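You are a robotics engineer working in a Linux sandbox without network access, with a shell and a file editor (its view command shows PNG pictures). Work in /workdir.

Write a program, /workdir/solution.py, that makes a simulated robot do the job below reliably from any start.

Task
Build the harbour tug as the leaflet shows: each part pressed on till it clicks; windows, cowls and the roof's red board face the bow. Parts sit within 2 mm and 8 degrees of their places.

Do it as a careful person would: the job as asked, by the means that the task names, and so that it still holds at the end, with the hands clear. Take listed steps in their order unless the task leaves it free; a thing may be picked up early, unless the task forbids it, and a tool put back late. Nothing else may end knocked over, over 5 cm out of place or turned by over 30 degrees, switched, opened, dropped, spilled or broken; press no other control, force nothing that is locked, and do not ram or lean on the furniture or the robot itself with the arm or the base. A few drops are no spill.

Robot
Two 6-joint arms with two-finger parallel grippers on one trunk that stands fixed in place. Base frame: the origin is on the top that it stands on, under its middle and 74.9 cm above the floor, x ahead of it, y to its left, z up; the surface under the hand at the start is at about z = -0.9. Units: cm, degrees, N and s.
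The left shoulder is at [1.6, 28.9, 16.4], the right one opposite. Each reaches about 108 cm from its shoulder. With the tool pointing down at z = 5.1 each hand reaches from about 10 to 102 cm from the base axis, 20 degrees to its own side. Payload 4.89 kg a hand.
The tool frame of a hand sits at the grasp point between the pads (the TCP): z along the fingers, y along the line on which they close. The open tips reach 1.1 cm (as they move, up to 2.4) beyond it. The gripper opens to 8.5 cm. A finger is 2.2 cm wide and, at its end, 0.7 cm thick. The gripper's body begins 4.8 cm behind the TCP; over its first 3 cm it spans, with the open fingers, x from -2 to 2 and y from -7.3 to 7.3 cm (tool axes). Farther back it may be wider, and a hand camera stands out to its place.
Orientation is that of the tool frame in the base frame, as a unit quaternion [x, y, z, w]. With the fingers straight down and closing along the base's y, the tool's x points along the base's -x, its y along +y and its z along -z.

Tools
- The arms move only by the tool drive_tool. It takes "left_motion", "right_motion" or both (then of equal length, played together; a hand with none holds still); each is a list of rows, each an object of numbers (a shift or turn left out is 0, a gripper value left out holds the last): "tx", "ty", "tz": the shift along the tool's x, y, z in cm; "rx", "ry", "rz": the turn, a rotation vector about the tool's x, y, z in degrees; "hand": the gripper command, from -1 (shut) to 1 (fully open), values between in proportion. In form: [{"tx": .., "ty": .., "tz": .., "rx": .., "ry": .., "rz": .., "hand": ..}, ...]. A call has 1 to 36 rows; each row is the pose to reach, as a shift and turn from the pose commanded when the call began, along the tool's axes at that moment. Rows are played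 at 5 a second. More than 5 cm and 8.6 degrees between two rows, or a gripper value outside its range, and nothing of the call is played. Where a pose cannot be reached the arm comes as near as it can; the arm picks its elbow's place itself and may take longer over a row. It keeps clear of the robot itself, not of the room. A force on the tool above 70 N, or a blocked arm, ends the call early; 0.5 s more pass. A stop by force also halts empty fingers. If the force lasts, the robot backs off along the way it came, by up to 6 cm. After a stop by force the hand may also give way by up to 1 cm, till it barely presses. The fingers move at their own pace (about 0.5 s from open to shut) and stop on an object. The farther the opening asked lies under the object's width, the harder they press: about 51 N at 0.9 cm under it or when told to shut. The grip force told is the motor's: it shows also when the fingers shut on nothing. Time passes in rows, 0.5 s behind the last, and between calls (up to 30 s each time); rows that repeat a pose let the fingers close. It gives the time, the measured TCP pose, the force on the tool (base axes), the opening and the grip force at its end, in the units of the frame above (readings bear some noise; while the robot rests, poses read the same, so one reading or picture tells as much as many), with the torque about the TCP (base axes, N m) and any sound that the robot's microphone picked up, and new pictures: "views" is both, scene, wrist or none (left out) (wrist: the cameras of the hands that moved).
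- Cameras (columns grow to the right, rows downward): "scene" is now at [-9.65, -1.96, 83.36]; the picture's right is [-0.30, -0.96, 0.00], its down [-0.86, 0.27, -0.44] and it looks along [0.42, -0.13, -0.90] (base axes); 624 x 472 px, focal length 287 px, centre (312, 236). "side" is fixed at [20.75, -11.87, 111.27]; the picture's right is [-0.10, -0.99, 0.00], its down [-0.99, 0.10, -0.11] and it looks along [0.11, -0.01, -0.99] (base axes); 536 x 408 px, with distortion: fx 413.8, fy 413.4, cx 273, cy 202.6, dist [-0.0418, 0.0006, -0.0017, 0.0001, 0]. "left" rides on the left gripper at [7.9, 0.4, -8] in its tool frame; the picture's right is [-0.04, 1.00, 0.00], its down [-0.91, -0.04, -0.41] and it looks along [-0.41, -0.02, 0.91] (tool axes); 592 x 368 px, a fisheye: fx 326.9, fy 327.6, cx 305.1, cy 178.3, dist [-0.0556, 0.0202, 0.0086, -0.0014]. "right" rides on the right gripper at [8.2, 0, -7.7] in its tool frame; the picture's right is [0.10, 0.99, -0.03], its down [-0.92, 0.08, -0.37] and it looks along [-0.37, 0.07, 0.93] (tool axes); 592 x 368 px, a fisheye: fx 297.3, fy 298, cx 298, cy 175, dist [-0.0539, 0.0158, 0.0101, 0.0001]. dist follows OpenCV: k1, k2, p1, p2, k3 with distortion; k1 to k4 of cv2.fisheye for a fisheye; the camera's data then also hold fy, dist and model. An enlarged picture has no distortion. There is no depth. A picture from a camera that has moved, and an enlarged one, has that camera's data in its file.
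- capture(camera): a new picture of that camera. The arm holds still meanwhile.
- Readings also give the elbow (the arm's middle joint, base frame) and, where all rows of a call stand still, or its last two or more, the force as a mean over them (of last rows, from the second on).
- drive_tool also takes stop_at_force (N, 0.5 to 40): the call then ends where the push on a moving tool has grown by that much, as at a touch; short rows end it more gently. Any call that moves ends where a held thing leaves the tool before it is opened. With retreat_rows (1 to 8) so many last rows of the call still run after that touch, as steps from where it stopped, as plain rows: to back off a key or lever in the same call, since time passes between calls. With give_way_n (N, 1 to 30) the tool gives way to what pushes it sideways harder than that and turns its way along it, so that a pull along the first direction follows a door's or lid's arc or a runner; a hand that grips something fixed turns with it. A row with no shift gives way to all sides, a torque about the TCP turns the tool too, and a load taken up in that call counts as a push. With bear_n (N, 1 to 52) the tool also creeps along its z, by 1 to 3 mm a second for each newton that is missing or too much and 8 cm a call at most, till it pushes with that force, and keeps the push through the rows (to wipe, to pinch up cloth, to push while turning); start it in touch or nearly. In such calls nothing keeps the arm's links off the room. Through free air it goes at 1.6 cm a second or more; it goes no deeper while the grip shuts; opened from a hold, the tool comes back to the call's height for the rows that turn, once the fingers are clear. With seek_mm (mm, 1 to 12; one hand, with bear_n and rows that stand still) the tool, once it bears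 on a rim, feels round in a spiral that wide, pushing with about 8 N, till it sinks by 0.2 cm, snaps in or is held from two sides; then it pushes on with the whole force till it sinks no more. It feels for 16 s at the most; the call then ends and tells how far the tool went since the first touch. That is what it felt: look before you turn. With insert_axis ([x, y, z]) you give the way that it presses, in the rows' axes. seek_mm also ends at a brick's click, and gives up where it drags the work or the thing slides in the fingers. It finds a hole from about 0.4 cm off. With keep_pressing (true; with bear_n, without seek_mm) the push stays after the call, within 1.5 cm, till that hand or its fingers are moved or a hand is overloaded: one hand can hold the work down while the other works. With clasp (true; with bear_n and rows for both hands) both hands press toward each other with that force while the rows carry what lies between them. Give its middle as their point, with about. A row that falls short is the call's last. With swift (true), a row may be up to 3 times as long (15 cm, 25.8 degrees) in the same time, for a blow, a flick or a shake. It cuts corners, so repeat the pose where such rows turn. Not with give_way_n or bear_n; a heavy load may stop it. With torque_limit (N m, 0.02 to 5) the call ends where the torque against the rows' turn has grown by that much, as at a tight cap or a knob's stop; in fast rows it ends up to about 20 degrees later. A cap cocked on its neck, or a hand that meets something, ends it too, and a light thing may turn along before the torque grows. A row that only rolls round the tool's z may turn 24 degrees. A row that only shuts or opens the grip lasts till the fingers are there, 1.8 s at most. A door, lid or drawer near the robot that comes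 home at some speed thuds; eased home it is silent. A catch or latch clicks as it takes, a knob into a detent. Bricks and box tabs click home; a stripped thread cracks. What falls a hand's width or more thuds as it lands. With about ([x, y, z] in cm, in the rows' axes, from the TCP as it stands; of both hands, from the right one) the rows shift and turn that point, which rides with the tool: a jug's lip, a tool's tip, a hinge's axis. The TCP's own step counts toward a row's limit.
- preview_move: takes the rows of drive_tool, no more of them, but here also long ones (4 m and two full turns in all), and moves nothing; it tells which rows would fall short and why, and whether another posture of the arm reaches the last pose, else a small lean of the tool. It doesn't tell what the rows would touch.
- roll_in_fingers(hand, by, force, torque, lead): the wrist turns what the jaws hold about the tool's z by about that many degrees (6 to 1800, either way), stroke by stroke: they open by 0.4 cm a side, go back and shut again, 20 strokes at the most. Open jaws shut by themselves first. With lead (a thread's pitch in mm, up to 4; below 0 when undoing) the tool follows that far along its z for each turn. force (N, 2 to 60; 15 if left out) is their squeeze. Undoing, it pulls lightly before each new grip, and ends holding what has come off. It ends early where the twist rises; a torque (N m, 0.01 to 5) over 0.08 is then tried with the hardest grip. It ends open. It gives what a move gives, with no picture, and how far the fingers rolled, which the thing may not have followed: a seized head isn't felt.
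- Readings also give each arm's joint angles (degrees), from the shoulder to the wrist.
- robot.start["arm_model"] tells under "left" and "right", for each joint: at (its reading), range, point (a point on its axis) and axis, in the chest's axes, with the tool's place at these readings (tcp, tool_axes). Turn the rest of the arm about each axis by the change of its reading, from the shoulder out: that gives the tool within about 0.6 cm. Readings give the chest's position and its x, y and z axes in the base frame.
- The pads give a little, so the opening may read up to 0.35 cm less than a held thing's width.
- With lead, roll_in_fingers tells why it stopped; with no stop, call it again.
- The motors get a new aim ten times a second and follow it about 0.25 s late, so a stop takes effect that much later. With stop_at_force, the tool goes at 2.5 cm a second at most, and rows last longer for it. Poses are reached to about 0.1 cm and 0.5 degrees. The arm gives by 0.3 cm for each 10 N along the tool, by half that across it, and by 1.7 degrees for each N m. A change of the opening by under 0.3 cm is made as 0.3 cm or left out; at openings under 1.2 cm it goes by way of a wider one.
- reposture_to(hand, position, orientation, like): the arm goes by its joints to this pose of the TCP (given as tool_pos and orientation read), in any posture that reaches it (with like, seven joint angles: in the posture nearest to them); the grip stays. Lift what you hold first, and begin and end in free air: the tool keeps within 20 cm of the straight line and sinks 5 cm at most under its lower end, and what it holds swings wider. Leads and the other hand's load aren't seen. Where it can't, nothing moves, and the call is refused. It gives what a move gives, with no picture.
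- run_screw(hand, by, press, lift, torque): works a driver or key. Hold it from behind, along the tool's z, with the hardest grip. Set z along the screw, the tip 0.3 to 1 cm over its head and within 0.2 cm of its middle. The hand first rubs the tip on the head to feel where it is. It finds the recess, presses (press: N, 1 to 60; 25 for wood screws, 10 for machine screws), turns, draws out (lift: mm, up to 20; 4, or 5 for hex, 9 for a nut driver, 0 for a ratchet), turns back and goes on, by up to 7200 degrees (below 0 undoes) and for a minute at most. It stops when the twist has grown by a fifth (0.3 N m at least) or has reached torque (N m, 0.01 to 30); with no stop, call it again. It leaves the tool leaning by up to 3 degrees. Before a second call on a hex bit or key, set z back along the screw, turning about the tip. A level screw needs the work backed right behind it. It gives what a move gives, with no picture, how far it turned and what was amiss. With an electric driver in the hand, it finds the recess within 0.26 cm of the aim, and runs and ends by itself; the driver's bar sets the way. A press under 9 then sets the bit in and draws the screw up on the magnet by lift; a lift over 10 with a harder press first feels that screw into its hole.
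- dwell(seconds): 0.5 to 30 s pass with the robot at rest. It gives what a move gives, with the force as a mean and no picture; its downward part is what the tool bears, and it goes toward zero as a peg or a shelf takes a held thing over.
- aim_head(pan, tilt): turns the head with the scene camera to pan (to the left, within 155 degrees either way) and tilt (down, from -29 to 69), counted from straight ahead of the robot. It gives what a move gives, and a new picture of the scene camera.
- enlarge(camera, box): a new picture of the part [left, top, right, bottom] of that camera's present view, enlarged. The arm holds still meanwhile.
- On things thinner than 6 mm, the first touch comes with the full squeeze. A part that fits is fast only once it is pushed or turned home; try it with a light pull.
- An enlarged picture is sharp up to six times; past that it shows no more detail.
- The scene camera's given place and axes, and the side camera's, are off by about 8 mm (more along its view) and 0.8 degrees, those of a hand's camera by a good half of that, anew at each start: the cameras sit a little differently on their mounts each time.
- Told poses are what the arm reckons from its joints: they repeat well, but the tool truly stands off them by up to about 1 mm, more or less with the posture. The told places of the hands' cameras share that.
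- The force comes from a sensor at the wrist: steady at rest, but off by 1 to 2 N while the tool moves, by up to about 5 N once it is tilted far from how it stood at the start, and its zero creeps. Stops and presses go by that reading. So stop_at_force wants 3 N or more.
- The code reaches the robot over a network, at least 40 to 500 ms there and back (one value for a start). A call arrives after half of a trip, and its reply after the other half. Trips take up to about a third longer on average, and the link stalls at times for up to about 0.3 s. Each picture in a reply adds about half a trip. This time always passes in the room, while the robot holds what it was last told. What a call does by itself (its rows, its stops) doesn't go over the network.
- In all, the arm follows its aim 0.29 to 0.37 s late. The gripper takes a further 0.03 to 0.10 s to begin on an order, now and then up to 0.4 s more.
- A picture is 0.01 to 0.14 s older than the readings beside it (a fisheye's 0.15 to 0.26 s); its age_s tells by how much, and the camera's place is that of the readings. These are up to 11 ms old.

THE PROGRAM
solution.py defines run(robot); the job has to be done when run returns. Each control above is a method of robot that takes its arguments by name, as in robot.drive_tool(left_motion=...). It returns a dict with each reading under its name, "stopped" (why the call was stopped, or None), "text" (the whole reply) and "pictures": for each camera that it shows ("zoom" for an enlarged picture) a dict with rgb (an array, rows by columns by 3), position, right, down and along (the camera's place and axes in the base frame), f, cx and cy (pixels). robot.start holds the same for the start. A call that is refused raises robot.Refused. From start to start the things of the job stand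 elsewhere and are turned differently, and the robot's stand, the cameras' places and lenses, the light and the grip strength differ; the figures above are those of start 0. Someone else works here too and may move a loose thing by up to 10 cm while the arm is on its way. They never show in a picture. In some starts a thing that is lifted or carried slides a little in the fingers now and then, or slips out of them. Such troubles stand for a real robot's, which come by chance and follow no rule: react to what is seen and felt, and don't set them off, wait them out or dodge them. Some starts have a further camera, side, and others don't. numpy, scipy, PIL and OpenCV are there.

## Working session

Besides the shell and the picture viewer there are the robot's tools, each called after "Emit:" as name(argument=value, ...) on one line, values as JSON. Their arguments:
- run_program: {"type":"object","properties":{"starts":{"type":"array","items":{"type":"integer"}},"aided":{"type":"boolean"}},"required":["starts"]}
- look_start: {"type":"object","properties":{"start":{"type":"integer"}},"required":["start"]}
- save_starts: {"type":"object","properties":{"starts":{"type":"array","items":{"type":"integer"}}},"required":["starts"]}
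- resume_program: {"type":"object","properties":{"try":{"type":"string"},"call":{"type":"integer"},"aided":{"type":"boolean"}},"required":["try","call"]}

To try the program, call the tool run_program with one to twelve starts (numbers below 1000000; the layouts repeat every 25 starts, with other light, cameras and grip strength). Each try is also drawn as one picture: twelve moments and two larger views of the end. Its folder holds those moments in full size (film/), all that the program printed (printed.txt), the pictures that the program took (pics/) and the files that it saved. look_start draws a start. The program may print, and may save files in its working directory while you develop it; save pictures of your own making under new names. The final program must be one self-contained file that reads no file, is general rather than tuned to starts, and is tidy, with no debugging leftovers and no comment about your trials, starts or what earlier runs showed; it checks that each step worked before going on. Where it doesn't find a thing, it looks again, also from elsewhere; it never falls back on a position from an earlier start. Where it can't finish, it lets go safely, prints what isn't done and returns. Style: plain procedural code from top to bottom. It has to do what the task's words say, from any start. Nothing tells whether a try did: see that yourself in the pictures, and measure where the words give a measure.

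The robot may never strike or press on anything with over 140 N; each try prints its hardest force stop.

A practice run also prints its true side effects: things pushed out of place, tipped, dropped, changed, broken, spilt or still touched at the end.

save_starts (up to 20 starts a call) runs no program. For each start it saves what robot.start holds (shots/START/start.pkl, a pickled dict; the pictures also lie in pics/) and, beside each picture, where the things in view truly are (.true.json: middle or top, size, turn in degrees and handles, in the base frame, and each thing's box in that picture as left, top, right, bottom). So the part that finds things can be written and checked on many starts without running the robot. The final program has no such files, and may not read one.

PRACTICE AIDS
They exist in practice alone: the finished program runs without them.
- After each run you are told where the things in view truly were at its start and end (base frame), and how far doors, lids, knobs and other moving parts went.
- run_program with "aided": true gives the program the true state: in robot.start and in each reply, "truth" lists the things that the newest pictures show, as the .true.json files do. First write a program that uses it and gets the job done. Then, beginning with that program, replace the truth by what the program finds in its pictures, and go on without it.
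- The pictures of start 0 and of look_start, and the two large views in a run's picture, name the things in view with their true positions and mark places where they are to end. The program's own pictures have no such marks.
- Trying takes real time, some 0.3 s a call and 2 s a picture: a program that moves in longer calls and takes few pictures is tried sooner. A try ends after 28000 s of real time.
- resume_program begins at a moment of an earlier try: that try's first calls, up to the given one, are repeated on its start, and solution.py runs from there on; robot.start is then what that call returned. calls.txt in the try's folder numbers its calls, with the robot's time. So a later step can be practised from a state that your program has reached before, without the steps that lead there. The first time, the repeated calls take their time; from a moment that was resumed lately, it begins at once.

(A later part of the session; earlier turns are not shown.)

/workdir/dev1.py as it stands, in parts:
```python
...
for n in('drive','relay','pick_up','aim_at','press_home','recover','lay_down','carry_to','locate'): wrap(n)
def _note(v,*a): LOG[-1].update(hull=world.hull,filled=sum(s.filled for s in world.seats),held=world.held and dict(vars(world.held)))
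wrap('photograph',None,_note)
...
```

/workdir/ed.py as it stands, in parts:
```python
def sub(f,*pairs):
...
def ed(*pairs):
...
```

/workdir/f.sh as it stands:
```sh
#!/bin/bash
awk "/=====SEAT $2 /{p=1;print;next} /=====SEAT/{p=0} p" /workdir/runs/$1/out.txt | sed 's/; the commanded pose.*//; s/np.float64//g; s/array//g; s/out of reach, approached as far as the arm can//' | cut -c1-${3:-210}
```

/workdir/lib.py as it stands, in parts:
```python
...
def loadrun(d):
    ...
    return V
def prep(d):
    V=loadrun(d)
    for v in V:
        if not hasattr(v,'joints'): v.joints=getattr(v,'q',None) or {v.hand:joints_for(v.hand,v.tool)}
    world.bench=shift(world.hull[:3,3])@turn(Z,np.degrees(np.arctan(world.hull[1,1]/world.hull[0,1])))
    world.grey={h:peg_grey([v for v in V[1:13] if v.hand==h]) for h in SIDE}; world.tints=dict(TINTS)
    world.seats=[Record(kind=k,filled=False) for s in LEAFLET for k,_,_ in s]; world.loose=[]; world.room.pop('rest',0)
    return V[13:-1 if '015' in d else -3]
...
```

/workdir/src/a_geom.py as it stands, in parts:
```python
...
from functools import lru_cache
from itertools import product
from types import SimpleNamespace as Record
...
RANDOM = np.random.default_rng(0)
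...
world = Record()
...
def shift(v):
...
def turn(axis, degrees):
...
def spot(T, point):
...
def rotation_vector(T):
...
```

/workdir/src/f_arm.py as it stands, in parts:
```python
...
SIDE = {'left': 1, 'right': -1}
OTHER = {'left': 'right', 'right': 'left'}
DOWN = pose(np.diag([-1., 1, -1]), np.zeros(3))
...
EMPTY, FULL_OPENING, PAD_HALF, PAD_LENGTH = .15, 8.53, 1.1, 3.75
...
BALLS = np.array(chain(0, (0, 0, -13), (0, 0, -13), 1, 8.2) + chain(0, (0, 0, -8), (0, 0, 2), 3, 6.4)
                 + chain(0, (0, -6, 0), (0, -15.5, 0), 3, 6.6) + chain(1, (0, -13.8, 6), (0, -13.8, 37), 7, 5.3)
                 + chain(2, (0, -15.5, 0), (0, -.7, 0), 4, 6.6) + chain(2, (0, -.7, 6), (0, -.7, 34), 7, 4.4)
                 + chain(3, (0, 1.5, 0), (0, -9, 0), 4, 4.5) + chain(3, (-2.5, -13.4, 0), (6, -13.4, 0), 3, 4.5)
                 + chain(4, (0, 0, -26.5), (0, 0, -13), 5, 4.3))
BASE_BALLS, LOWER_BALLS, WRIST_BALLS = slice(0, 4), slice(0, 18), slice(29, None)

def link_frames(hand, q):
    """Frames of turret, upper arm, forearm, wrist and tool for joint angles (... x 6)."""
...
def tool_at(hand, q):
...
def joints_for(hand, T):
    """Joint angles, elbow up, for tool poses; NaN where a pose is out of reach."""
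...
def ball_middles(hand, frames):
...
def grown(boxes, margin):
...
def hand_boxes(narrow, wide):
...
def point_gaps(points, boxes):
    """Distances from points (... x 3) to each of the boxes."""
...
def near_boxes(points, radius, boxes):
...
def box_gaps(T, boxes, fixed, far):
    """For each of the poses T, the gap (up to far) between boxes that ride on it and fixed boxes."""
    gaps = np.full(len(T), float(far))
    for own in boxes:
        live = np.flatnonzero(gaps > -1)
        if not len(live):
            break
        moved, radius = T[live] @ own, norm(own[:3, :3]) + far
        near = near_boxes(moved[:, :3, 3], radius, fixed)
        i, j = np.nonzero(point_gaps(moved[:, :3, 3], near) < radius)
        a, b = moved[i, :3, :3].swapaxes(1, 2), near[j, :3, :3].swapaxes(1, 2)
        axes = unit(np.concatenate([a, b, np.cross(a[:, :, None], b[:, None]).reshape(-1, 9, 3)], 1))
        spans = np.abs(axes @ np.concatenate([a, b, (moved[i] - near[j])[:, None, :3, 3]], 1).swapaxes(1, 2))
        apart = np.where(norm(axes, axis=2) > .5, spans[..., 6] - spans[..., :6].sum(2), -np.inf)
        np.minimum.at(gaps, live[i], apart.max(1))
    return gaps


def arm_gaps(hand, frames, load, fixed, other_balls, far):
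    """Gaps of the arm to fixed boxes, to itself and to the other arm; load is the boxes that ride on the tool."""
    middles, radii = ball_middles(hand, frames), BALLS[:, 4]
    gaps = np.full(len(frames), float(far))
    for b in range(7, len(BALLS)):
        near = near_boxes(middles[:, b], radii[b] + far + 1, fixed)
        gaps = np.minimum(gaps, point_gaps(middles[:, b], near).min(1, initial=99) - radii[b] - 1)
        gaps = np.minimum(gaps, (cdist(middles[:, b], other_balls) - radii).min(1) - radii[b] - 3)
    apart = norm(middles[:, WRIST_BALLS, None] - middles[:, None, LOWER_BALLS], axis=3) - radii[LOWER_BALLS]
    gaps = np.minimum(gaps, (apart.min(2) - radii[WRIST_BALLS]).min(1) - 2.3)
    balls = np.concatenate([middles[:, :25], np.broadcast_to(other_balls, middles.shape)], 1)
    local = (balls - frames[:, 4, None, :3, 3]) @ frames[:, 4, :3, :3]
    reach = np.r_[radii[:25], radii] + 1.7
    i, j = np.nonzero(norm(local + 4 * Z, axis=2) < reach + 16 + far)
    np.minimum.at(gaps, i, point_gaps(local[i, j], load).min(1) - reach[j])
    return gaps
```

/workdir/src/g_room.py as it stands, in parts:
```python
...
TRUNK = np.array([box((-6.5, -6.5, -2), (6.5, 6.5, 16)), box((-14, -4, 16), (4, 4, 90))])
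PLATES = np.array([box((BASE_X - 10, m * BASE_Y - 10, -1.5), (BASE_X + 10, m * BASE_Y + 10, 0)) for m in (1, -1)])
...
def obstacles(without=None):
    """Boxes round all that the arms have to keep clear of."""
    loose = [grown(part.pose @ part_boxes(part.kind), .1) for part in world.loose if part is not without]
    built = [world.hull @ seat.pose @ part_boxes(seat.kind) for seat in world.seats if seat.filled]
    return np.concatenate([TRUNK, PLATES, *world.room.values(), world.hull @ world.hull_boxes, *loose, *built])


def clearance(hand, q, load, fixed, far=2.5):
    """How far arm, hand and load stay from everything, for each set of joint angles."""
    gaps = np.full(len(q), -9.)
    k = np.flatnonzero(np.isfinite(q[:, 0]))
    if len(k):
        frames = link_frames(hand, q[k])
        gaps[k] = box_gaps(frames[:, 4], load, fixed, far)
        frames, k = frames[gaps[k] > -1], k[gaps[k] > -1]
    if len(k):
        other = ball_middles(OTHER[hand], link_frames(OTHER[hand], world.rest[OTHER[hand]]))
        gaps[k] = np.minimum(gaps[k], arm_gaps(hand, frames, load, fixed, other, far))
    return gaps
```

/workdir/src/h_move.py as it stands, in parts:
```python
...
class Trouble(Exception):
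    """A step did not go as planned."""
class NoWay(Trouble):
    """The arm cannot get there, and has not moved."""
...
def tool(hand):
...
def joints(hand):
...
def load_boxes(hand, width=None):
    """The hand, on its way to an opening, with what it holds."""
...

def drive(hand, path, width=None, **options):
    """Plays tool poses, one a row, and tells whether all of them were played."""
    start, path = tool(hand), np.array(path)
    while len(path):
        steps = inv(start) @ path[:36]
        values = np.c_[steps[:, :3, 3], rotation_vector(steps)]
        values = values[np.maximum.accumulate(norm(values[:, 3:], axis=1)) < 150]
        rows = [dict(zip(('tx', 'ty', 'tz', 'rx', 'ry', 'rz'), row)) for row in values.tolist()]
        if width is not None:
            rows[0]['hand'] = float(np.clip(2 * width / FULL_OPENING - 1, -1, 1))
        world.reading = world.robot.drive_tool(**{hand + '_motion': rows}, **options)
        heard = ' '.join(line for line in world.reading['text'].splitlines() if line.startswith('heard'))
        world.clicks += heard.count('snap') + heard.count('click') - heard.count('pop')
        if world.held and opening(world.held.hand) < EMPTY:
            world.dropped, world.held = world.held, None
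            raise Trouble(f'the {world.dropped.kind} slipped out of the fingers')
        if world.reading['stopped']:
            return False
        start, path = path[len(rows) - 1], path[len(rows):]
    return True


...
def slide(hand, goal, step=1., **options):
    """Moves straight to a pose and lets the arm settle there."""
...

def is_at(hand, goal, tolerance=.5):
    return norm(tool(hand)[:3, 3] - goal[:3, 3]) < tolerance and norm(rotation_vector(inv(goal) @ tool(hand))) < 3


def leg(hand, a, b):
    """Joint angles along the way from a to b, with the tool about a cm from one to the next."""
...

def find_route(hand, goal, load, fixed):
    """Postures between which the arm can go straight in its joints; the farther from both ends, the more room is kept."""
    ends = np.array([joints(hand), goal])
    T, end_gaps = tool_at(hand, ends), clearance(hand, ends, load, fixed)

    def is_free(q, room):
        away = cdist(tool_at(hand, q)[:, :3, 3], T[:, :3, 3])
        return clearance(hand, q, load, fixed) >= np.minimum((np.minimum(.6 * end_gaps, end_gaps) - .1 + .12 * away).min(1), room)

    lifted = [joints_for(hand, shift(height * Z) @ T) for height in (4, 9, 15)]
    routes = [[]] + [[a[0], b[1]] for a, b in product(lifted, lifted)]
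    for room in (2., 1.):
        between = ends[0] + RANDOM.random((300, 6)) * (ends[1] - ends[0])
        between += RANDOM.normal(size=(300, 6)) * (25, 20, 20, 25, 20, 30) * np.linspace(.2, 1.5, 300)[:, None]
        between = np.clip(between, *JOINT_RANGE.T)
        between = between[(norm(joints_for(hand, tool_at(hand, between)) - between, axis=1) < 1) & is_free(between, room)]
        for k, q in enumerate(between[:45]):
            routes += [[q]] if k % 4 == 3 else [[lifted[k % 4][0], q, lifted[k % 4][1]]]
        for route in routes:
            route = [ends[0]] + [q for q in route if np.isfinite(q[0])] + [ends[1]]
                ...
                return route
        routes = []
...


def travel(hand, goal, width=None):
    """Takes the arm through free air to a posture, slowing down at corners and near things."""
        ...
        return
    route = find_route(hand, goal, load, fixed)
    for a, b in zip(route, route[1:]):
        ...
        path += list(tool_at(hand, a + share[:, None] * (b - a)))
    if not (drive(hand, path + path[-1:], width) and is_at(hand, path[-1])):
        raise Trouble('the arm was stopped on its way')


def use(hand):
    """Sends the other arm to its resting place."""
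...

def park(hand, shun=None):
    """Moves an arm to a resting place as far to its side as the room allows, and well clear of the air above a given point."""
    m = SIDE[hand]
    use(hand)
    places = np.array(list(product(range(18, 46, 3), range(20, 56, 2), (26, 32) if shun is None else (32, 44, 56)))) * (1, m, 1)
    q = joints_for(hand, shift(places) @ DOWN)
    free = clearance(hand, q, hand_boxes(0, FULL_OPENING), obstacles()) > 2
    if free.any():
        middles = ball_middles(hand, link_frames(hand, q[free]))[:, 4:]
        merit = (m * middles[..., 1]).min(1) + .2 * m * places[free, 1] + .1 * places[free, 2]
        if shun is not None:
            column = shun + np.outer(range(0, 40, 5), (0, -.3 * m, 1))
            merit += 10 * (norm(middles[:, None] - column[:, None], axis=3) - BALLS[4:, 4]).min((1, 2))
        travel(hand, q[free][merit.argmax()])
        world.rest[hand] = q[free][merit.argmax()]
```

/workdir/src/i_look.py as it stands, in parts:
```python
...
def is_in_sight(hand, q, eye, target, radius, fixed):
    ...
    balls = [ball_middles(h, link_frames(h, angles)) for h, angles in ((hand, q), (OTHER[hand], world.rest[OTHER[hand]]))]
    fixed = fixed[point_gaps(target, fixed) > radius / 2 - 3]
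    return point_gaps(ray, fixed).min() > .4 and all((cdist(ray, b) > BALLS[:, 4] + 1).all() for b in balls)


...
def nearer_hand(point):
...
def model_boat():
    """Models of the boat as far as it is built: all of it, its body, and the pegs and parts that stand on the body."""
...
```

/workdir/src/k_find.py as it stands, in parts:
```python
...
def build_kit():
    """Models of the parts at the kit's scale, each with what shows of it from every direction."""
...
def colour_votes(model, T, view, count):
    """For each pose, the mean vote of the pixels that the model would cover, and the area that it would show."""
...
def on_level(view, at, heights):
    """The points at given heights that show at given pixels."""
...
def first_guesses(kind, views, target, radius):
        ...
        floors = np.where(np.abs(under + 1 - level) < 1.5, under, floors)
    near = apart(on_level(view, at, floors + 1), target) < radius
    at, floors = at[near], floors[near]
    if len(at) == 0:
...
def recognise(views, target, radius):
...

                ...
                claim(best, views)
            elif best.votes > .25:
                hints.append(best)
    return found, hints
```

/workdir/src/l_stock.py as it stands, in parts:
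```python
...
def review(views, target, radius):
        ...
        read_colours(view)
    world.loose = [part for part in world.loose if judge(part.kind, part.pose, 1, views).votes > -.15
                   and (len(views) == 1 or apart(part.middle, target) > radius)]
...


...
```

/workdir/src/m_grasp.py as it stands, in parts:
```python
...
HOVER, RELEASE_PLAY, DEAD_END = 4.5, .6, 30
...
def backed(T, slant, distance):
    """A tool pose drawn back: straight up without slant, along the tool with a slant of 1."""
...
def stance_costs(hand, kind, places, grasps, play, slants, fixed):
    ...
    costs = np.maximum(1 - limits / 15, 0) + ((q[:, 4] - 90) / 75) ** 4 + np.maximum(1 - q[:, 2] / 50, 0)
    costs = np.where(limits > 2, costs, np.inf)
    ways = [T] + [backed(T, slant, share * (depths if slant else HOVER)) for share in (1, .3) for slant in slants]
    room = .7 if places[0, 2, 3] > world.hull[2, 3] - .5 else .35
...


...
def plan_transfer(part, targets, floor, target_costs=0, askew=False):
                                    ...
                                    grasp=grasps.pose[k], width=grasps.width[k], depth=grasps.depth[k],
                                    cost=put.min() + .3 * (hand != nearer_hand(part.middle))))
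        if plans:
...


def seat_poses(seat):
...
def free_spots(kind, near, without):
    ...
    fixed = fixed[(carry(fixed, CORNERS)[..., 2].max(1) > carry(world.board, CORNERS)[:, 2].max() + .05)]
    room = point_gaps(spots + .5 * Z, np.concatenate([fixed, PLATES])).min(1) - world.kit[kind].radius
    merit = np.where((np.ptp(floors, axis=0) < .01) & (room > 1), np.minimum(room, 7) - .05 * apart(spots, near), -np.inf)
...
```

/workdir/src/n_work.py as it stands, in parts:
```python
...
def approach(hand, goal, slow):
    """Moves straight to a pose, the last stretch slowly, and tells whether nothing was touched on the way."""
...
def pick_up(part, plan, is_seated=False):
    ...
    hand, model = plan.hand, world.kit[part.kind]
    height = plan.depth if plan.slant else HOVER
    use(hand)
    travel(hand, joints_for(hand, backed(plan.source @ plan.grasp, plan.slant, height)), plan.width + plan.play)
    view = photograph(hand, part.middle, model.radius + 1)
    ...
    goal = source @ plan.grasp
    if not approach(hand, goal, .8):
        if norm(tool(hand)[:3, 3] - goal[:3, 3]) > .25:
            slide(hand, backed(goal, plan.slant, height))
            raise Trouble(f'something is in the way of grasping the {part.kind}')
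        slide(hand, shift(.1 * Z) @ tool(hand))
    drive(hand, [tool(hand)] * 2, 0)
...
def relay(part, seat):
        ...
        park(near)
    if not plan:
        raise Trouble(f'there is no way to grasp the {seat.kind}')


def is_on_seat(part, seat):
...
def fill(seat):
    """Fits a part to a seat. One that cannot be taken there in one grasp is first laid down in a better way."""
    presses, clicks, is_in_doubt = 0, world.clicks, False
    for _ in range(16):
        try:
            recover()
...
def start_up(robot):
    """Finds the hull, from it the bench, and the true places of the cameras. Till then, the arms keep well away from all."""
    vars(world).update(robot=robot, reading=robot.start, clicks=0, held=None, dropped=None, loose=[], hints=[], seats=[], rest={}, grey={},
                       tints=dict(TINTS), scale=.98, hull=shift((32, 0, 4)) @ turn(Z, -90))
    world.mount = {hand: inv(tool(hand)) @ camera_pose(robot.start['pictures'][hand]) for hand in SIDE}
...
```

```bash
cd /workdir && export OMP_NUM_THREADS=1; python - <<'E'
from ed import *
sub('dev1.py',"held=world.held and dict(vars(world.held)))","held=world.held and dict(vars(world.held)),loose=[Record(**vars(p)) for p in world.loose],rest=dict(world.rest),done=[s.filled for s in world.seats])")
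sub('lib.py',"def prep(d):","""def goto(v):
    world.hull=v.hull; world.held=v.held and Record(**v.held); world.loose=list(getattr(v,'loose',[])); world.hints=[]; world.tried=[]; world.rest=getattr(v,'rest',world.rest); world.daring=0
    for i,s in enumerate(world.seats): s.filled=v.done[i] if getattr(v,'done',0) else i<v.filled
    model_boat(); world.reading={}
    for h in SIDE:
        T=tool_at(h,v.joints[h]); world.reading.update({h+'_joint angles':np.insert(v.joints[h],2,0),h+'_width':v.opening,h+'_tool_pos':T[:3,3],h+'_orientation':Rotation.from_matrix(T[:3,:3]).as_quat()})
def prep(d):""")
E
cat > /tmp/t.py <<'E'
import sys; sys.path.insert(0,'/workdir')
from lib import *
for d,n in (('021_start107',130),('020_start38',None)):
    V=loadrun('runs/'+d); build_kit()
    if n is None: n=[i for i,v in enumerate(V) if v.filled==15 and v.tag.startswith('pick_up<fill')][0]
    v=V[n]; goto(v); h=v.hand; src=v.fits[0][3]; grasp=inv(src)@shift(-4.5*Z)@v.tool
    world.held=Record(hand=h,kind='smokestack',pose=inv(grasp),width=2.8,depth=3); world.reading[h+'_width']=2.82
    load,fixed=load_boxes(h),obstacles()
    G=joints_for(h,shift(HOVER*Z)@seat_poses(world.seats[15])@grasp); print(joints(h),clearance(h,joints(h)[None],load,fixed))
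    for g in G[np.isfinite(G[:,0])]:
        t=time.time()
        try: r=len(find_route(h,g,load,fixed))
        except NoWay: r=None
        print(g.round(),tool_at(h,g)[:3,3].round(1),clearance(h,g[None],load,fixed),r,round(time.time()-t,1))
E
python /tmp/t.py; ./f.sh 020_start38 15 | grep PLAN
```

```text
[ 87.    2.1 149.8 116.7 142.2 -48.2] [1.524]
[  50.   32.   75.   78.   81. -165.] [ 29.7 -12.9  14.9] [1.861] None 0.6
[  48.   30.   80.   83.   76. -154.] [ 29.7 -12.7  14.9] [1.88] None 0.6
[  45.   26.   86.   89.   70. -142.] [ 29.8 -12.5  14.9] [1.792] 3 0.6
[  43.   23.   92.   97.   66. -129.] [ 29.8 -12.3  14.9] [1.743] None 0.6
[  42.   19.   99.  106.   62. -114.] [ 29.7 -12.1  14.9] [1.863] None 0.6
[ 41.  16. 106. 118.  60. -99.] [ 29.6 -11.9  14.9] [1.88] 5 0.6
[ 41.  13. 113. 130.  60. -81.] [ 29.4 -11.7  14.9] [1.861] None 0.6
[ 42.  11. 118. 142.  63. -63.] [ 29.2 -11.6  14.9] [1.88] None 0.6
[ 44.  10. 122. 152.  68. -45.] [ 29.  -11.6  14.9] [1.843] 5 0.6
[ 47.   9. 124. 160.  75. -27.] [ 28.7 -11.6  14.9] [1.88] None 0.5
[ 51.  10. 124. 164.  84. -10.] [ 28.5 -11.7  14.9] [1.973] None 0.5
[ 56.  11. 123. 164.  94.   7.] [ 28.3 -11.8  14.9] [1.88] 5 0.5
[ 60.  13. 120. 160. 103.  24.] [ 28.2 -12.   14.9] [1.861] 5 0.4
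[ 63.  15. 116. 153. 111.  41.] [ 28.1 -12.2  14.9] [1.835] None 0.5
[ 65.  17. 111. 143. 116.  59.] [ 28.1 -12.4  14.9] [1.43] None 0.5
[ 66.  19. 105. 131. 119.  77.] [ 28.1 -12.6  14.9] [0.829] None 0.5
[ 67.  22.  98. 118. 120.  94.] [ 28.2 -12.8  14.9] [-1.598] None 0.4
[ 66.  25.  91. 106. 118. 111.] [ 28.3 -13.   14.9] [-2.213] None 0.6
[ 65.  28.  84.  96. 115. 126.] [ 28.5 -13.2  14.9] [-1.333] None 0.6
[ 63.  31.  79.  87. 111. 139.] [ 28.7 -13.3  14.9] [-0.299] None 0.5
[ 61.  33.  74.  81. 105. 151.] [ 28.9 -13.3  14.9] [1.843] None 0.5
[ 58.  35.  71.  77. 100. 163.] [ 29.1 -13.3  14.9] [1.829] None 0.6
[ 2.6 34.1 89.4 71.2 80.   7.5] [0.517]
[  33.    9.  116.  117.   53. -101.] [29.1 -6.3 15.4] [1.831] 3 0.1
[ 33.   5. 124. 133.  53. -82.] [28.9 -6.2 15.4] [1.831] 3 0.2
[ 34.   3. 130. 148.  56. -63.] [28.6 -6.1 15.4] [1.831] 3 0.3
[ 37.   2. 134. 162.  62. -43.] [28.4 -6.1 15.4] [2.011] 3 0.1
[ 42.   3. 136. 172.  72. -24.] [28.1 -6.1 15.4] [1.831] 3 0.1
[ 48.   4. 136. 177.  84.  -6.] [27.9 -6.2 15.4] [1.831] 3 0.1
[ 54.   6. 134. 176.  97.  11.] [27.7 -6.4 15.4] [1.831] 3 0.2
[ 60.   8. 130. 171. 109.  28.] [27.6 -6.6 15.4] [1.831] 3 0.4
[ 64.  10. 125. 161. 118.  46.] [27.5 -6.8 15.4] [-0.478] 3 0.2
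[ 67.  13. 119. 147. 124.  65.] [27.5 -7.1 15.4] [-1.418] 3 0.1
[ 68.  15. 112. 131. 127.  85.] [27.5 -7.4 15.4] [-0.69] 3 0.2
[ 68.  18. 104. 115. 127. 103.] [27.6 -7.6 15.4] [-0.262] 3 0.3
[ 66.  22.  96. 101. 124. 120.] [27.8 -7.8 15.4] [-1.792] 3 0.1
[ 64.  26.  88.  90. 119. 134.] [28.  -7.9 15.4] [-0.52] 3 0.2
[ 62.  29.  82.  81. 113. 147.] [28.3 -8.  15.4] [1.831] 3 0.3
[ 59.  31.  78.  75. 107. 158.] [28.5 -8.  15.4] [2.011] 3 0.2
[ 56.  32.  75.  71. 100. 168.] [28.8 -8.  15.4] [1.831] 3 0.2
[  46.   29.   80.   73.   79. -164.] [29.3 -7.5 15.4] [1.831] 3 0.1
[  42.   26.   86.   78.   73. -154.] [29.4 -7.2 15.4] [1.831] 3 0.2
[  39.   22.   93.   85.   66. -144.] [29.4 -7.  15.4] [2.011] 3 0.2
[  37.   17.  100.   93.   61. -131.] [29.4 -6.7 15.4] [1.831] 3 0.1
[  34.   13.  108.  104.   56. -117.] [29.3 -6.5 15.4] [1.831] 3 0.2
PLAN fit none smokestack [55.48 18.05  1.1 ] [ 0.17 -0.99  0.  ]
PLAN detour smokestack [55.48 18.05  1.1 ] up [ 0.17 -0.99  0.  ] l 0/0 c-2.3 play 1.2 slant 0.0 w 2.84 from [55.25 18.21  3.03] to [47.25 21.99  4.04]
PLAN fit smokestack [47.49 22.23  1.96] up [ 0.18 -0.98 -0.  ] l 52/37v c-0.7 play 1.2 slant 0.0 w 2.84 from [48.95 22.48  2.95] to [28.33 -8.02 10.86]
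PLAN fit smokestack [19.48 22.99  1.16] up [ 0.18 -0.98 -0.01] l 52/37v c-0.8 play 1.2 slant 0.0 w 2.84 from [20.4  22.63  2.13] to [28.33 -8.   10.37]
```

```bash
cd /workdir && export OMP_NUM_THREADS=1; cat > /tmp/e.py <<'E'
import sys; sys.path.insert(0,'/workdir')
from ed import *
ed(
('def arm_gaps',None),'''def self_gaps(hand, frames, load, far):
    """Gaps of an arm to itself, to the trunk and to the other arm, beyond the room that the robot keeps there anyway."""
    resting = link_frames(OTHER[hand], world.rest[OTHER[hand]])
    middles, others, radii = ball_middles(hand, frames), ball_middles(OTHER[hand], resting), BALLS[:, 4]
    boxes = np.concatenate([grown(TRUNK, -1.5), resting[4] @ grown(hand_boxes(0, FULL_OPENING), 3)])
    gaps = np.minimum(box_gaps(frames[:, 4], load, boxes, far), ball_gaps(middles, boxes, far))
    for b in MOVING_BALLS:
        gaps = np.minimum(gaps, (cdist(middles[:, b], others) - radii).min(1) - radii[b] - 3)
    apart = norm(middles[:, WRIST_BALLS, None] - middles[:, None, LOWER_BALLS], axis=3) - radii[LOWER_BALLS]
    gaps = np.minimum(gaps, (apart.min(2) - radii[WRIST_BALLS]).min(1) - 2.3)
    balls = np.concatenate([middles[:, :25], np.broadcast_to(others, middles.shape)], 1)
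    local = (balls - frames[:, 4, None, :3, 3]) @ frames[:, 4, :3, :3]
    reach = np.r_[radii[:25], radii] + 1.7
    i, j = np.nonzero(norm(local + 4 * Z, axis=2) < reach + 16 + far)
    np.minimum.at(gaps, i, point_gaps(local[i, j], load).min(1) - reach[j])
    return gaps


''',
'def self_gaps(','''def ball_gaps(middles, fixed, far):
    """For each posture, the gap (up to far) between the arm's balls and fixed boxes."""
    gaps = np.full(len(middles), float(far))
    for b in MOVING_BALLS:
        near = near_boxes(middles[:, b], BALLS[b, 4] + far + 1, fixed)
        gaps = np.minimum(gaps, point_gaps(middles[:, b], near).min(1, initial=99) - BALLS[b, 4] - 1)
    return gaps


def self_gaps(''',
'BASE_BALLS, LOWER_BALLS, WRIST_BALLS = slice(0, 4), slice(0, 18), slice(29, None)','MOVING_BALLS, LOWER_BALLS, WRIST_BALLS = range(7, len(BALLS)), slice(0, 18), slice(29, None)',
'np.concatenate([TRUNK, PLATES, *world.room.values()','np.concatenate([*world.room.values()',
('''        other = ball_middles(OTHER[hand], link_frames(OTHER[hand], world.rest[OTHER[hand]]))
''','    return gaps'),'''        own = 3 * (self_gaps(hand, frames, load, far / 3) + world.daring)
        gaps[k] = np.min([gaps[k], ball_gaps(ball_middles(hand, frames), fixed, far), own], axis=0)
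''',
'''    fixed = fixed[point_gaps(target, fixed) > radius / 2 - 3]
''','''    fixed = np.concatenate([TRUNK, fixed])
    fixed = fixed[point_gaps(target, fixed) > radius / 2 - 3]
''',
'np.concatenate([fixed, PLATES])','np.concatenate([fixed, PLATES, TRUNK])',
('def drive(','        if width is not None:'),'''def rows_for(start, path):
    steps = inv(start) @ path
    return [dict(zip(('tx', 'ty', 'tz', 'rx', 'ry', 'rz'), row)) for row in np.c_[steps[:, :3, 3], rotation_vector(steps)].tolist()]


def drive(hand, path, width=None, **options):
    """Plays tool poses, one a row, and tells whether all of them were played."""
    start, path = tool(hand), np.array(path)
    while len(path):
        turns = np.maximum.accumulate(norm(rotation_vector(inv(start) @ path), axis=1))
        rows = rows_for(start, path[turns < 150][:36])
''',
('def find_route','def travel'),'''def find_routes(hand, goal, load, fixed):
    """Yields chains of postures between which the arm can go straight in its joints.

    The plain ones come first; then trees are grown from both ends till they meet. The farther from the ends, the more room is kept.
    """
    ends = np.array([joints(hand), goal])
    end_gaps = clearance(hand, ends, load, fixed)
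    if end_gaps[1] < -.2:
        return
    T = tool_at(hand, ends)

    def is_free(q, room):
        U = tool_at(hand, q)
        away = cdist(U[:, :3, 3], T[:, :3, 3])
        needed = np.minimum((np.minimum(.6 * end_gaps, end_gaps) - .1 + .06 * room * away).min(1), room)
        return (clearance(hand, q, load, fixed) >= needed) & ((norm(joints_for(hand, U) - q, axis=1) < 1) | (away[:, 0] < 2))

    def is_open(route, room):
        q = np.vstack([leg(hand, a, b) for a, b in zip(route, route[1:])])
        return is_free(q[::5], room).all() and is_free(q, room).all()

    lifted = [joints_for(hand, shift(height * Z) @ T) for height in (3, 6, 10, 15)]
    for between in [[]] + [[lifted[i][0], lifted[j][1]] for i, j in sorted(product(range(4), repeat=2), key=sum)]:
        route = [ends[0]] + [q for q in between if np.isfinite(q[0])] + [ends[1]]
        if is_open(route, 2):
            yield route
            break
    trees = [[[ends[0]]], [[ends[1]]]]
    for step, room in enumerate(np.linspace(2, .6, 300)):
        tree, mates = trees[step % 2], trees[1 - step % 2]
        aim = ends[0] + RANDOM.random(6) * (ends[1] - ends[0]) + RANDOM.normal((0, -9, -5, -14, 0, 0), 9 + step / 8)
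        branch = min(tree, key=lambda branch: norm(branch[-1] - aim))
        q = leg(hand, branch[-1], aim)
        count = is_free(q, room).cumprod().sum()
        if count > 2:
            tree.append(branch + [q[count * 3 // 4]])
            mate = min(mates, key=lambda branch: norm(branch[-1] - tree[-1][-1]))
            if is_open([tree[-1][-1], mate[-1]], room):
                route = (tree[-1] + mate[::-1])[::(-1) ** step]
                for k in range(len(route) - 2, 0, -1):
                    if is_open([route[k - 1], route[k + 1]], room):
                        del route[k]
                yield route


def choose_route(hand, goal, load, fixed):
    """A route to a posture. Where it passes near the robot's own body, the robot is asked whether it can follow it."""
    for route in islice(find_routes(hand, goal, load, fixed), 4):
        frames = link_frames(hand, np.vstack([leg(hand, a, b) for a, b in zip(route, route[1:])]))
        rows = rows_for(tool(hand), frames[np.linspace(1, len(frames) - 1, 20).astype(int), 4])
        if self_gaps(hand, frames, load, 3).min() > 2.5 or 'short' not in world.robot.preview_move(**{hand + '_motion': rows})['text']:
            return route
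    raise NoWay('the arm has no free way')


''',
'from itertools import product','from itertools import islice, product',
'route = find_route(hand, goal, load, fixed)','route = choose_route(hand, goal, load, fixed)',
'''    if not (drive(hand, path + path[-1:], width) and is_at(hand, path[-1])):
        raise Trouble('the arm was stopped on its way')
''','''    if not (drive(hand, path + path[-1:], width) and is_at(hand, path[-1], 1)):
        raise Trouble('the arm was stopped on its way')
''',
'def is_at(hand, goal, tolerance=.5):','def is_at(hand, goal, tolerance):',
('def park(',None),'''def park(hand, shun=None):
    """Moves an arm to a resting place well clear of the air above a point; if none is given, above its half of the bench."""
    m = SIDE[hand]
    use(hand)
    places = np.array(list(product(range(18, 46, 3), range(20, 56, 2), (32, 44, 56)))) * (1, m, 1)
    q = joints_for(hand, shift(places) @ DOWN)
    free = clearance(hand, q, hand_boxes(0, FULL_OPENING), obstacles(), 4) > 3
    if free.any():
        ground = [(25, 0, 0), (45, m * 28, 0)] if shun is None else [shun]
        air = np.vstack([point + np.outer(range(0, 40, 5), (0, -.3 * m, 1)) for point in ground])
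        middles = ball_middles(hand, link_frames(hand, q[free]))[:, 4:]
        gaps = np.c_[norm(middles[:, :, None] - air, axis=3).min(2) - BALLS[4:, 4], cdist(places[free] + (3, 0, 5), air).min(1) - 10]
        goal = q[free][(np.log(np.exp(-gaps / 4).sum(1)) + .02 * places[free, 2]).argmin()]
        travel(hand, goal)
        world.rest[hand] = goal


''',
'''    if not approach(hand, goal, .8):
        if norm(tool(hand)[:3, 3] - goal[:3, 3]) > .25:
            slide(hand, backed(goal, plan.slant, height))
            raise Trouble(f'something is in the way of grasping the {part.kind}')
        slide''','''    has_touched = not approach(hand, goal, .8)
    if not is_at(hand, goal, .27):
        slide(hand, backed(goal, plan.slant, height))
        raise Trouble(f'something is in the way of grasping the {part.kind}')
    if has_touched:
        slide''',
'''    height = plan.depth if plan.slant else HOVER
''','''    height = plan.depth if plan.slant else HOVER
    world.tried += [(hand, plan.source @ plan.grasp), (hand, plan.target @ plan.grasp)]
''',
'''    costs = np.where(limits > 2, costs, np.inf)
''','''    costs += sum(1.5 * np.exp(-np.square((T - U) / (.5, .5, .5, 3)).sum((1, 2))) for other, U in world.tried if other == hand)
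    costs = np.where(limits > 2, costs, np.inf)
''',
'cost=put.min() + .3 * (hand != nearer_hand(part.middle))))','cost=put.min() + .03 * max(5 - SIDE[hand] * part.middle[1], 0)))',
'''    presses, clicks, is_in_doubt = 0, world.clicks, False
''','''    presses, clicks, is_in_doubt = 0, world.clicks, False
    world.tried, world.daring = [], 0
''',
'clicks=0, held=None, dropped=None, loose=[], hints=[], seats=[], rest={}, grey={},\n                       tints',
'clicks=0, daring=0, held=None, dropped=None, loose=[], hints=[],\n                       seats=[], rest={}, grey={}, tints',
'''    if not plan:
        raise Trouble(f'there is no way to grasp the {seat.kind}')
''','''    if not plan:
        world.daring += .7
        raise (Trouble if world.daring < 2.5 else GiveUp)(f'there is no way to grasp the {seat.kind}')
''',
# recognition
'views).votes > -.15','views).votes > -.25',
'''    near = apart(on_level(view, at, floors + 1), target) < radius
''','''    points = on_level(view, at, floors + 1)
    near = (apart(points, target) < radius) & (point_gaps(points, world.room['bench']).min(1) > .5)
''',
'''            elif best.votes > .25:
                hints.append(best)
''','''            elif best.votes > .25:
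                model = world.kit[best.kind]
                around = shift(spot(turn(Z, np.arange(0, 360, 45)), 1.5 * model.radius * X)) @ best.pose
                best.votes -= np.maximum(colour_votes(model, around, views[0], 100)[0], 0).mean() * 2
                hints.append(best)
''',
)
E
python /tmp/e.py && sed -i 's/try: r=len(find_route(h,g,load,fixed))/try: r=next(find_routes(h,g,load,fixed),[]); r=(len(r),len(r) and tool_at(h,np.array(r))[:,2,3].max().round())/; s/for g in G\[np.isfinite(G\[:,0\])\]:/for g in G[np.isfinite(G[:,0])][::3]:/' /tmp/t.py && python /tmp/t.py
```

```text
[ 87.    2.1 149.8 116.7 142.2 -48.2] [2.5]
[  50.   32.   75.   78.   81. -165.] [ 29.7 -12.9  14.9] [1.861] (5, np.float64(27.0)) 1.7
[  43.   23.   92.   97.   66. -129.] [ 29.8 -12.3  14.9] [1.743] (5, np.float64(25.0)) 1.0
[ 41.  13. 113. 130.  60. -81.] [ 29.4 -11.7  14.9] [1.861] (5, np.float64(24.0)) 0.3
[ 47.   9. 124. 160.  75. -27.] [ 28.7 -11.6  14.9] [1.88] (6, np.float64(30.0)) 0.6
[ 60.  13. 120. 160. 103.  24.] [ 28.2 -12.   14.9] [1.861] (4, np.float64(19.0)) 0.7
[ 66.  19. 105. 131. 119.  77.] [ 28.1 -12.6  14.9] [1.88] (5, np.float64(25.0)) 1.1
[ 65.  28.  84.  96. 115. 126.] [ 28.5 -13.2  14.9] [-3.999] (0, 0) 0.0
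[ 58.  35.  71.  77. 100. 163.] [ 29.1 -13.3  14.9] [1.88] (5, np.float64(20.0)) 1.0
[ 2.6 34.1 89.4 71.2 80.   7.5] [0.517]
[  33.    9.  116.  117.   53. -101.] [29.1 -6.3 15.4] [1.831] (3, np.float64(24.0)) 0.3
[ 37.   2. 134. 162.  62. -43.] [28.4 -6.1 15.4] [2.011] (3, np.float64(36.0)) 0.2
[ 54.   6. 134. 176.  97.  11.] [27.7 -6.4 15.4] [1.831] (4, np.float64(30.0)) 0.2
[ 67.  13. 119. 147. 124.  65.] [27.5 -7.1 15.4] [0.469] (3, np.float64(27.0)) 0.2
[ 66.  22.  96. 101. 124. 120.] [27.8 -7.8 15.4] [-5.376] (0, 0) 0.0
[ 59.  31.  78.  75. 107. 158.] [28.5 -8.  15.4] [2.011] (3, np.float64(31.0)) 0.3
[  42.   26.   86.   78.   73. -154.] [29.4 -7.2 15.4] [1.831] (4, np.float64(31.0)) 0.3
[  34.   13.  108.  104.   56. -117.] [29.3 -6.5 15.4] [1.831] (3, np.float64(23.0)) 0.2
```

```bash
cd /workdir && export OMP_NUM_THREADS=1; cat > /tmp/e.py <<'E'
import sys; sys.path.insert(0,'/workdir')
from ed import *
ed('''        aim = ends[0] + RANDOM.random(6) * (ends[1] - ends[0]) + RANDOM.normal((0, -9, -5, -14, 0, 0), 9 + step / 8)
''','''        aims = ends[0] + RANDOM.random((5, 6)) * (ends[1] - ends[0]) + RANDOM.normal(0, 9 + step / 8, (5, 6))
        aim = aims[np.abs(tool_at(hand, aims)[:, 2, 3] - T[:, 2, 3].max() - 3).argmin()]
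''')
E
python /tmp/e.py; python /tmp/t.py | cut -c50-; cat mock.py; cat > /tmp/t2.py <<'E'
import sys; sys.path.insert(0,'/workdir')
from lib import *
import lib
lib.travel=lambda h,g,w=None: print(h,g.round(),tool_at(h,g)[:3,3].round())
lib.use=lambda h:0
for d in ('021_start107','021_start111','021_start101'):
    V=loadrun('runs/'+d); build_kit(); goto(V[20])
    for h in SIDE: park(h)
    park('left',np.array([12.,48,0])); park('right',np.array([18.,-36,0]))
E
python /tmp/t2.py
```

```text
9  14.9] [1.861] (5, np.float64(17.0)) 1.4
3  14.9] [1.743] (4, np.float64(15.0)) 1.4
9] [1.861] (6, np.float64(17.0)) 0.7
9] [1.88] (6, np.float64(15.0)) 1.4
9] [1.861] (4, np.float64(17.0)) 0.7
9] [1.88] (5, np.float64(19.0)) 1.1
9] [-3.999] (0, 0) 0.0
9] [1.88] (4, np.float64(23.0)) 2.4

15.4] [1.831] (3, np.float64(19.0)) 0.3
[2.011] (4, np.float64(17.0)) 0.2
[1.831] (4, np.float64(16.0)) 0.2
[0.469] (4, np.float64(19.0)) 0.2
[-5.376] (0, 0) 0.0
[2.011] (4, np.float64(17.0)) 0.4
15.4] [1.831] (4, np.float64(15.0)) 0.4
15.4] [1.831] (3, np.float64(19.0)) 0.2
from lib import *
import lib
class Mock:
    class Refused(Exception): pass
    def __init__(s,n):
        s.start=pickle.load(open(f'shots/{n%25}/start.pkl','rb')); s.r={k:v for k,v in s.start.items() if k!='pictures'}; s.r.update(text='',stopped=None); s.calls=0
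    def put(s,h,q):
        T=tool_at(h,q); s.r[h+'_tool_pos']=T[:3,3]; s.r[h+'_orientation']=Rotation.from_matrix(T[:3,:3]).as_quat(); s.r[h+'_joint angles']=np.insert(q,2,0)
    def drive_tool(s,**k):
        h='left' if 'left_motion' in k else 'right'; rows=k[h+'_motion']; s.calls+=1; s.r=dict(s.r)
        T0=pose(Rotation.from_quat(s.r[h+'_orientation']).as_matrix(),s.r[h+'_tool_pos'])
        V=np.array([[0]*6]+[[r[a] for a in('tx','ty','tz','rx','ry','rz')] for r in rows]); T=T0@pose(Rotation.from_rotvec(V[:,3:],degrees=True).as_matrix(),V[:,:3]); D=inv(T[:-1])@T[1:]
        assert norm(D[:,:3,3],axis=1).max()<5 and norm(rotation_vector(D),axis=1).max()<8.6 and len(rows)<=36
        q=joints_for(h,T[-1]); assert np.isfinite(q).all(),T[-1]
        s.put(h,q); s.r['time_s']+=.5+.2*len(rows)
        if 'hand' in rows[0]: s.r[h+'_width']=(rows[0]['hand']+1)/2*8.53
        return s.r
def setup(n):
    robot=Mock(n)
    world.__dict__.update(robot=robot,reading=robot.start,clicks=0,held=None,loose=[],seats=[],rest={},hull=shift((32,0,4))@turn(Z,-90),tag='hull')
    world.mount={h:inv(tool(h))@camera_pose(robot.start['pictures'][h]) for h in SIDE}
    world.mount_error={h:np.eye(4) for h in SIDE}
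    world.scale=.98; model_boat()
left [ 29. -26.  75.  49.  90.  29.] [18. 20. 56.]
right [ 29. -26.  75.  49.  90.  29.] [ 18. -20.  56.]
left [ 29. -35.  99.  65.  90.  29.] [18. 20. 44.]
right [ 29. -26.  75.  49.  90.  29.] [ 18. -20.  56.]
left [ 29. -26.  75.  49.  90.  29.] [18. 20. 56.]
right [  3. -34.  77.  43.  90.   3.] [ 18. -28.  56.]
left [ 29. -35.  99.  65.  90.  29.] [18. 20. 44.]
right [  9. -10. 103.  93.  90.   9.] [ 45. -22.  32.]
left [ 29. -26.  75.  49.  90.  29.] [18. 20. 56.]
right [  3. -34.  77.  43.  90.   3.] [ 18. -28.  56.]
left [ 29. -35.  99.  65.  90.  29.] [18. 20. 44.]
right [ 13. -12. 105.  92.  90.  13.] [ 42. -20.  32.]
```

```bash
cd /workdir && ls && wc -l src/*.py && cat mk.sh && cat src/a_geom.py src/b_shapes.py
```

```text
__pycache__
ba.py
ba2.py
base.py
d7.pkl
dev0.py
dev1.py
dev2.py
dump.py
ed.py
ex.py
ex2.py
ex3.py
ex4.py
ex5.py
exbase.py
f.sh
fitkit.py
keep
kin.py
kit0.py
kitfit.pkl
lib.py
mk.sh
mock.py
ov.py
p0.txt
pics
runs
shots
showlog.py
sm.py
solution.py
src
start0
t1.py
t10.py
t11.py
t12.py
t13.py
t14.py
t15.py
t16.py
t17.py
t18.py
t19.py
t2.py
t20.py
t21.py
t22.py
t23.py
t24.py
t25.py
t3.py
t4.py
t5.py
t6.py
t7.py
t8.py
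t9.py
tints0.pkl
tints1.pkl
util.py
vw.py
    84 src/a_geom.py
    46 src/b_shapes.py
    88 src/c_kit.py
    55 src/d_model.py
   104 src/e_edges.py
   163 src/f_arm.py
    66 src/g_room.py
   202 src/h_move.py
   235 src/i_look.py
   157 src/j_colour.py
   227 src/k_find.py
   108 src/l_stock.py
   213 src/m_grasp.py
   360 src/n_work.py
  2108 total
#!/bin/bash
cd /workdir; (echo "import os; os.environ['OMP_NUM_THREADS']=os.environ['OPENBLAS_NUM_THREADS']='1'"; cat src/[a-z]_*.py dev0.py dev1.py $@) > solution.py; python -m py_compile solution.py && python -m pyflakes solution.py 2>/dev/null | head
"""Builds the harbour tug from its loose parts, step by step as the leaflet shows.

Lengths are in cm, angles in degrees, forces in N. A pose is a 4 x 4 matrix.
"""
from functools import lru_cache
from itertools import islice, product
from types import SimpleNamespace as Record

import cv2
import numpy as np
from numpy.linalg import inv, norm
from scipy.optimize import least_squares, linear_sum_assignment
from scipy.spatial import ConvexHull
from scipy.spatial.distance import cdist
from scipy.spatial.transform import Rotation

X, Y, Z = np.eye(3)
RANDOM = np.random.default_rng(0)

# All that is known about the robot and the things around it.
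world = Record()


# ---------------------------------------------------------------- poses

def unit(v):
    v = np.asarray(v, float)
    return v / (norm(v, axis=-1, keepdims=True) + 1e-12)


def pose(axes, origin):
    """A pose, or a stack of them, from rotation matrices and origins."""
    axes, origin = np.asarray(axes, float), np.asarray(origin, float)
    out = np.zeros(np.broadcast_shapes(axes.shape[:-2], origin.shape[:-1]) + (4, 4))
    out[..., :3, :3], out[..., :3, 3], out[..., 3, 3] = axes, origin, 1
    return out


def shift(v):
    return pose(np.eye(3), v)


def turn(axis, degrees):
    vector = np.radians(degrees)[..., None] * np.asarray(axis, float)
    axes = Rotation.from_rotvec(vector.reshape(-1, 3)).as_matrix()
    return pose(axes.reshape(vector.shape[:-1] + (3, 3)), np.zeros(3))


def nudge(step, about):
    """The motion that turns by step[3:] (radians) about a point and shifts by step[:3]."""
    axes = Rotation.from_rotvec(step[..., 3:]).as_matrix()
    return pose(axes, about + step[..., :3] - axes @ about)


def carry(T, points):
    """Points (n x 3) as moved by a pose, or by each of a stack of poses."""
    return points @ T[..., :3, :3].swapaxes(-1, -2) + T[..., None, :3, 3]


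def spot(T, point):
    return T[..., :3, :3] @ np.asarray(point, float) + T[..., :3, 3]


def rotation_vector(T):
    return Rotation.from_matrix(T[..., :3, :3]).as_rotvec(degrees=True)


def angle(a, b):
    return np.degrees(np.arccos(np.clip((unit(a) * unit(b)).sum(-1), -1, 1)))


def apart(a, b):
    """The distance between points as seen from above."""
    return norm((a - b)[..., :2], axis=-1)


def swing(a, b):
    """The shortest turn that takes direction a to direction b."""
    axis = np.cross(a, b)
    if norm(axis) < 1e-6:
        axis = np.cross(a, X if abs(a[0]) < .9 else Y)
    return turn(unit(axis), angle(a, b))


def levelled(T, like):
    """A pose with the height and the lean of another."""
    return pose((swing(T[:3, 2], like[:3, 2]) @ T)[:3, :3], (*T[:2, 3], like[2, 3]))


# ---------------------------------------------------------------- the kit
# A shape is a list of convex solids, each a colour and its corners. A part's frame lies in
# the middle of its socket's mouth, with x to the bow and z up.

CORNERS = np.array(list(product((-1., 1.), repeat=3)))
DIRECTIONS = unit([np.tan(np.radians(a)) for a in product(range(-45, 46, 15), repeat=3) if 45 in np.abs(a)])


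def block(colour, hx, hy, low, high, x=0, y=0):
    return [(colour, CORNERS * (hx, hy, (high - low) / 2) + (x, y, (high + low) / 2))]


def turned(colour, profile, axis='z', at=(0, 0, 0), sides=20):
    """A solid of revolution from pairs of radius and height."""
    a = np.arange(sides) * 2 * np.pi / sides
    points = np.vstack([np.c_[r * np.cos(a), r * np.sin(a), 0 * a + h] for r, h in profile])
    return [(colour, points[:, {'x': [2, 1, 0], 'y': [1, 2, 0], 'z': [0, 1, 2]}[axis]] + at)]


def mirrored(colour, points):
    """A solid from the corners of one quarter of it."""
    return [(colour, np.vstack([np.multiply(points, (a, b, 1)) for a in (1, -1) for b in (1, -1)]))]


def pair(solids, mirror=(1, -1, 1)):
    return solids + [(colour, points * mirror) for colour, points in solids]


def cheeks(colour, outline, inner, outer):
    return pair([(colour, np.array([(s * x, y, z) for x, z in outline for s in (1, -1) for y in (inner, outer)]))])


def round_peg(r, x, y, z):
    return turned('peg', [(r, 0), (r, PEG - CHAMFER), (r - CHAMFER, PEG)], at=(x, y, z))


def square_peg(hx, hy, x, y, z):
    (_, points), = mirrored('peg', [(hx, hy, 0), (hx, hy, PEG - CHAMFER), (hx - CHAMFER, hy - CHAMFER, PEG)])
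    return [('peg', points + (x, y, z))]
```

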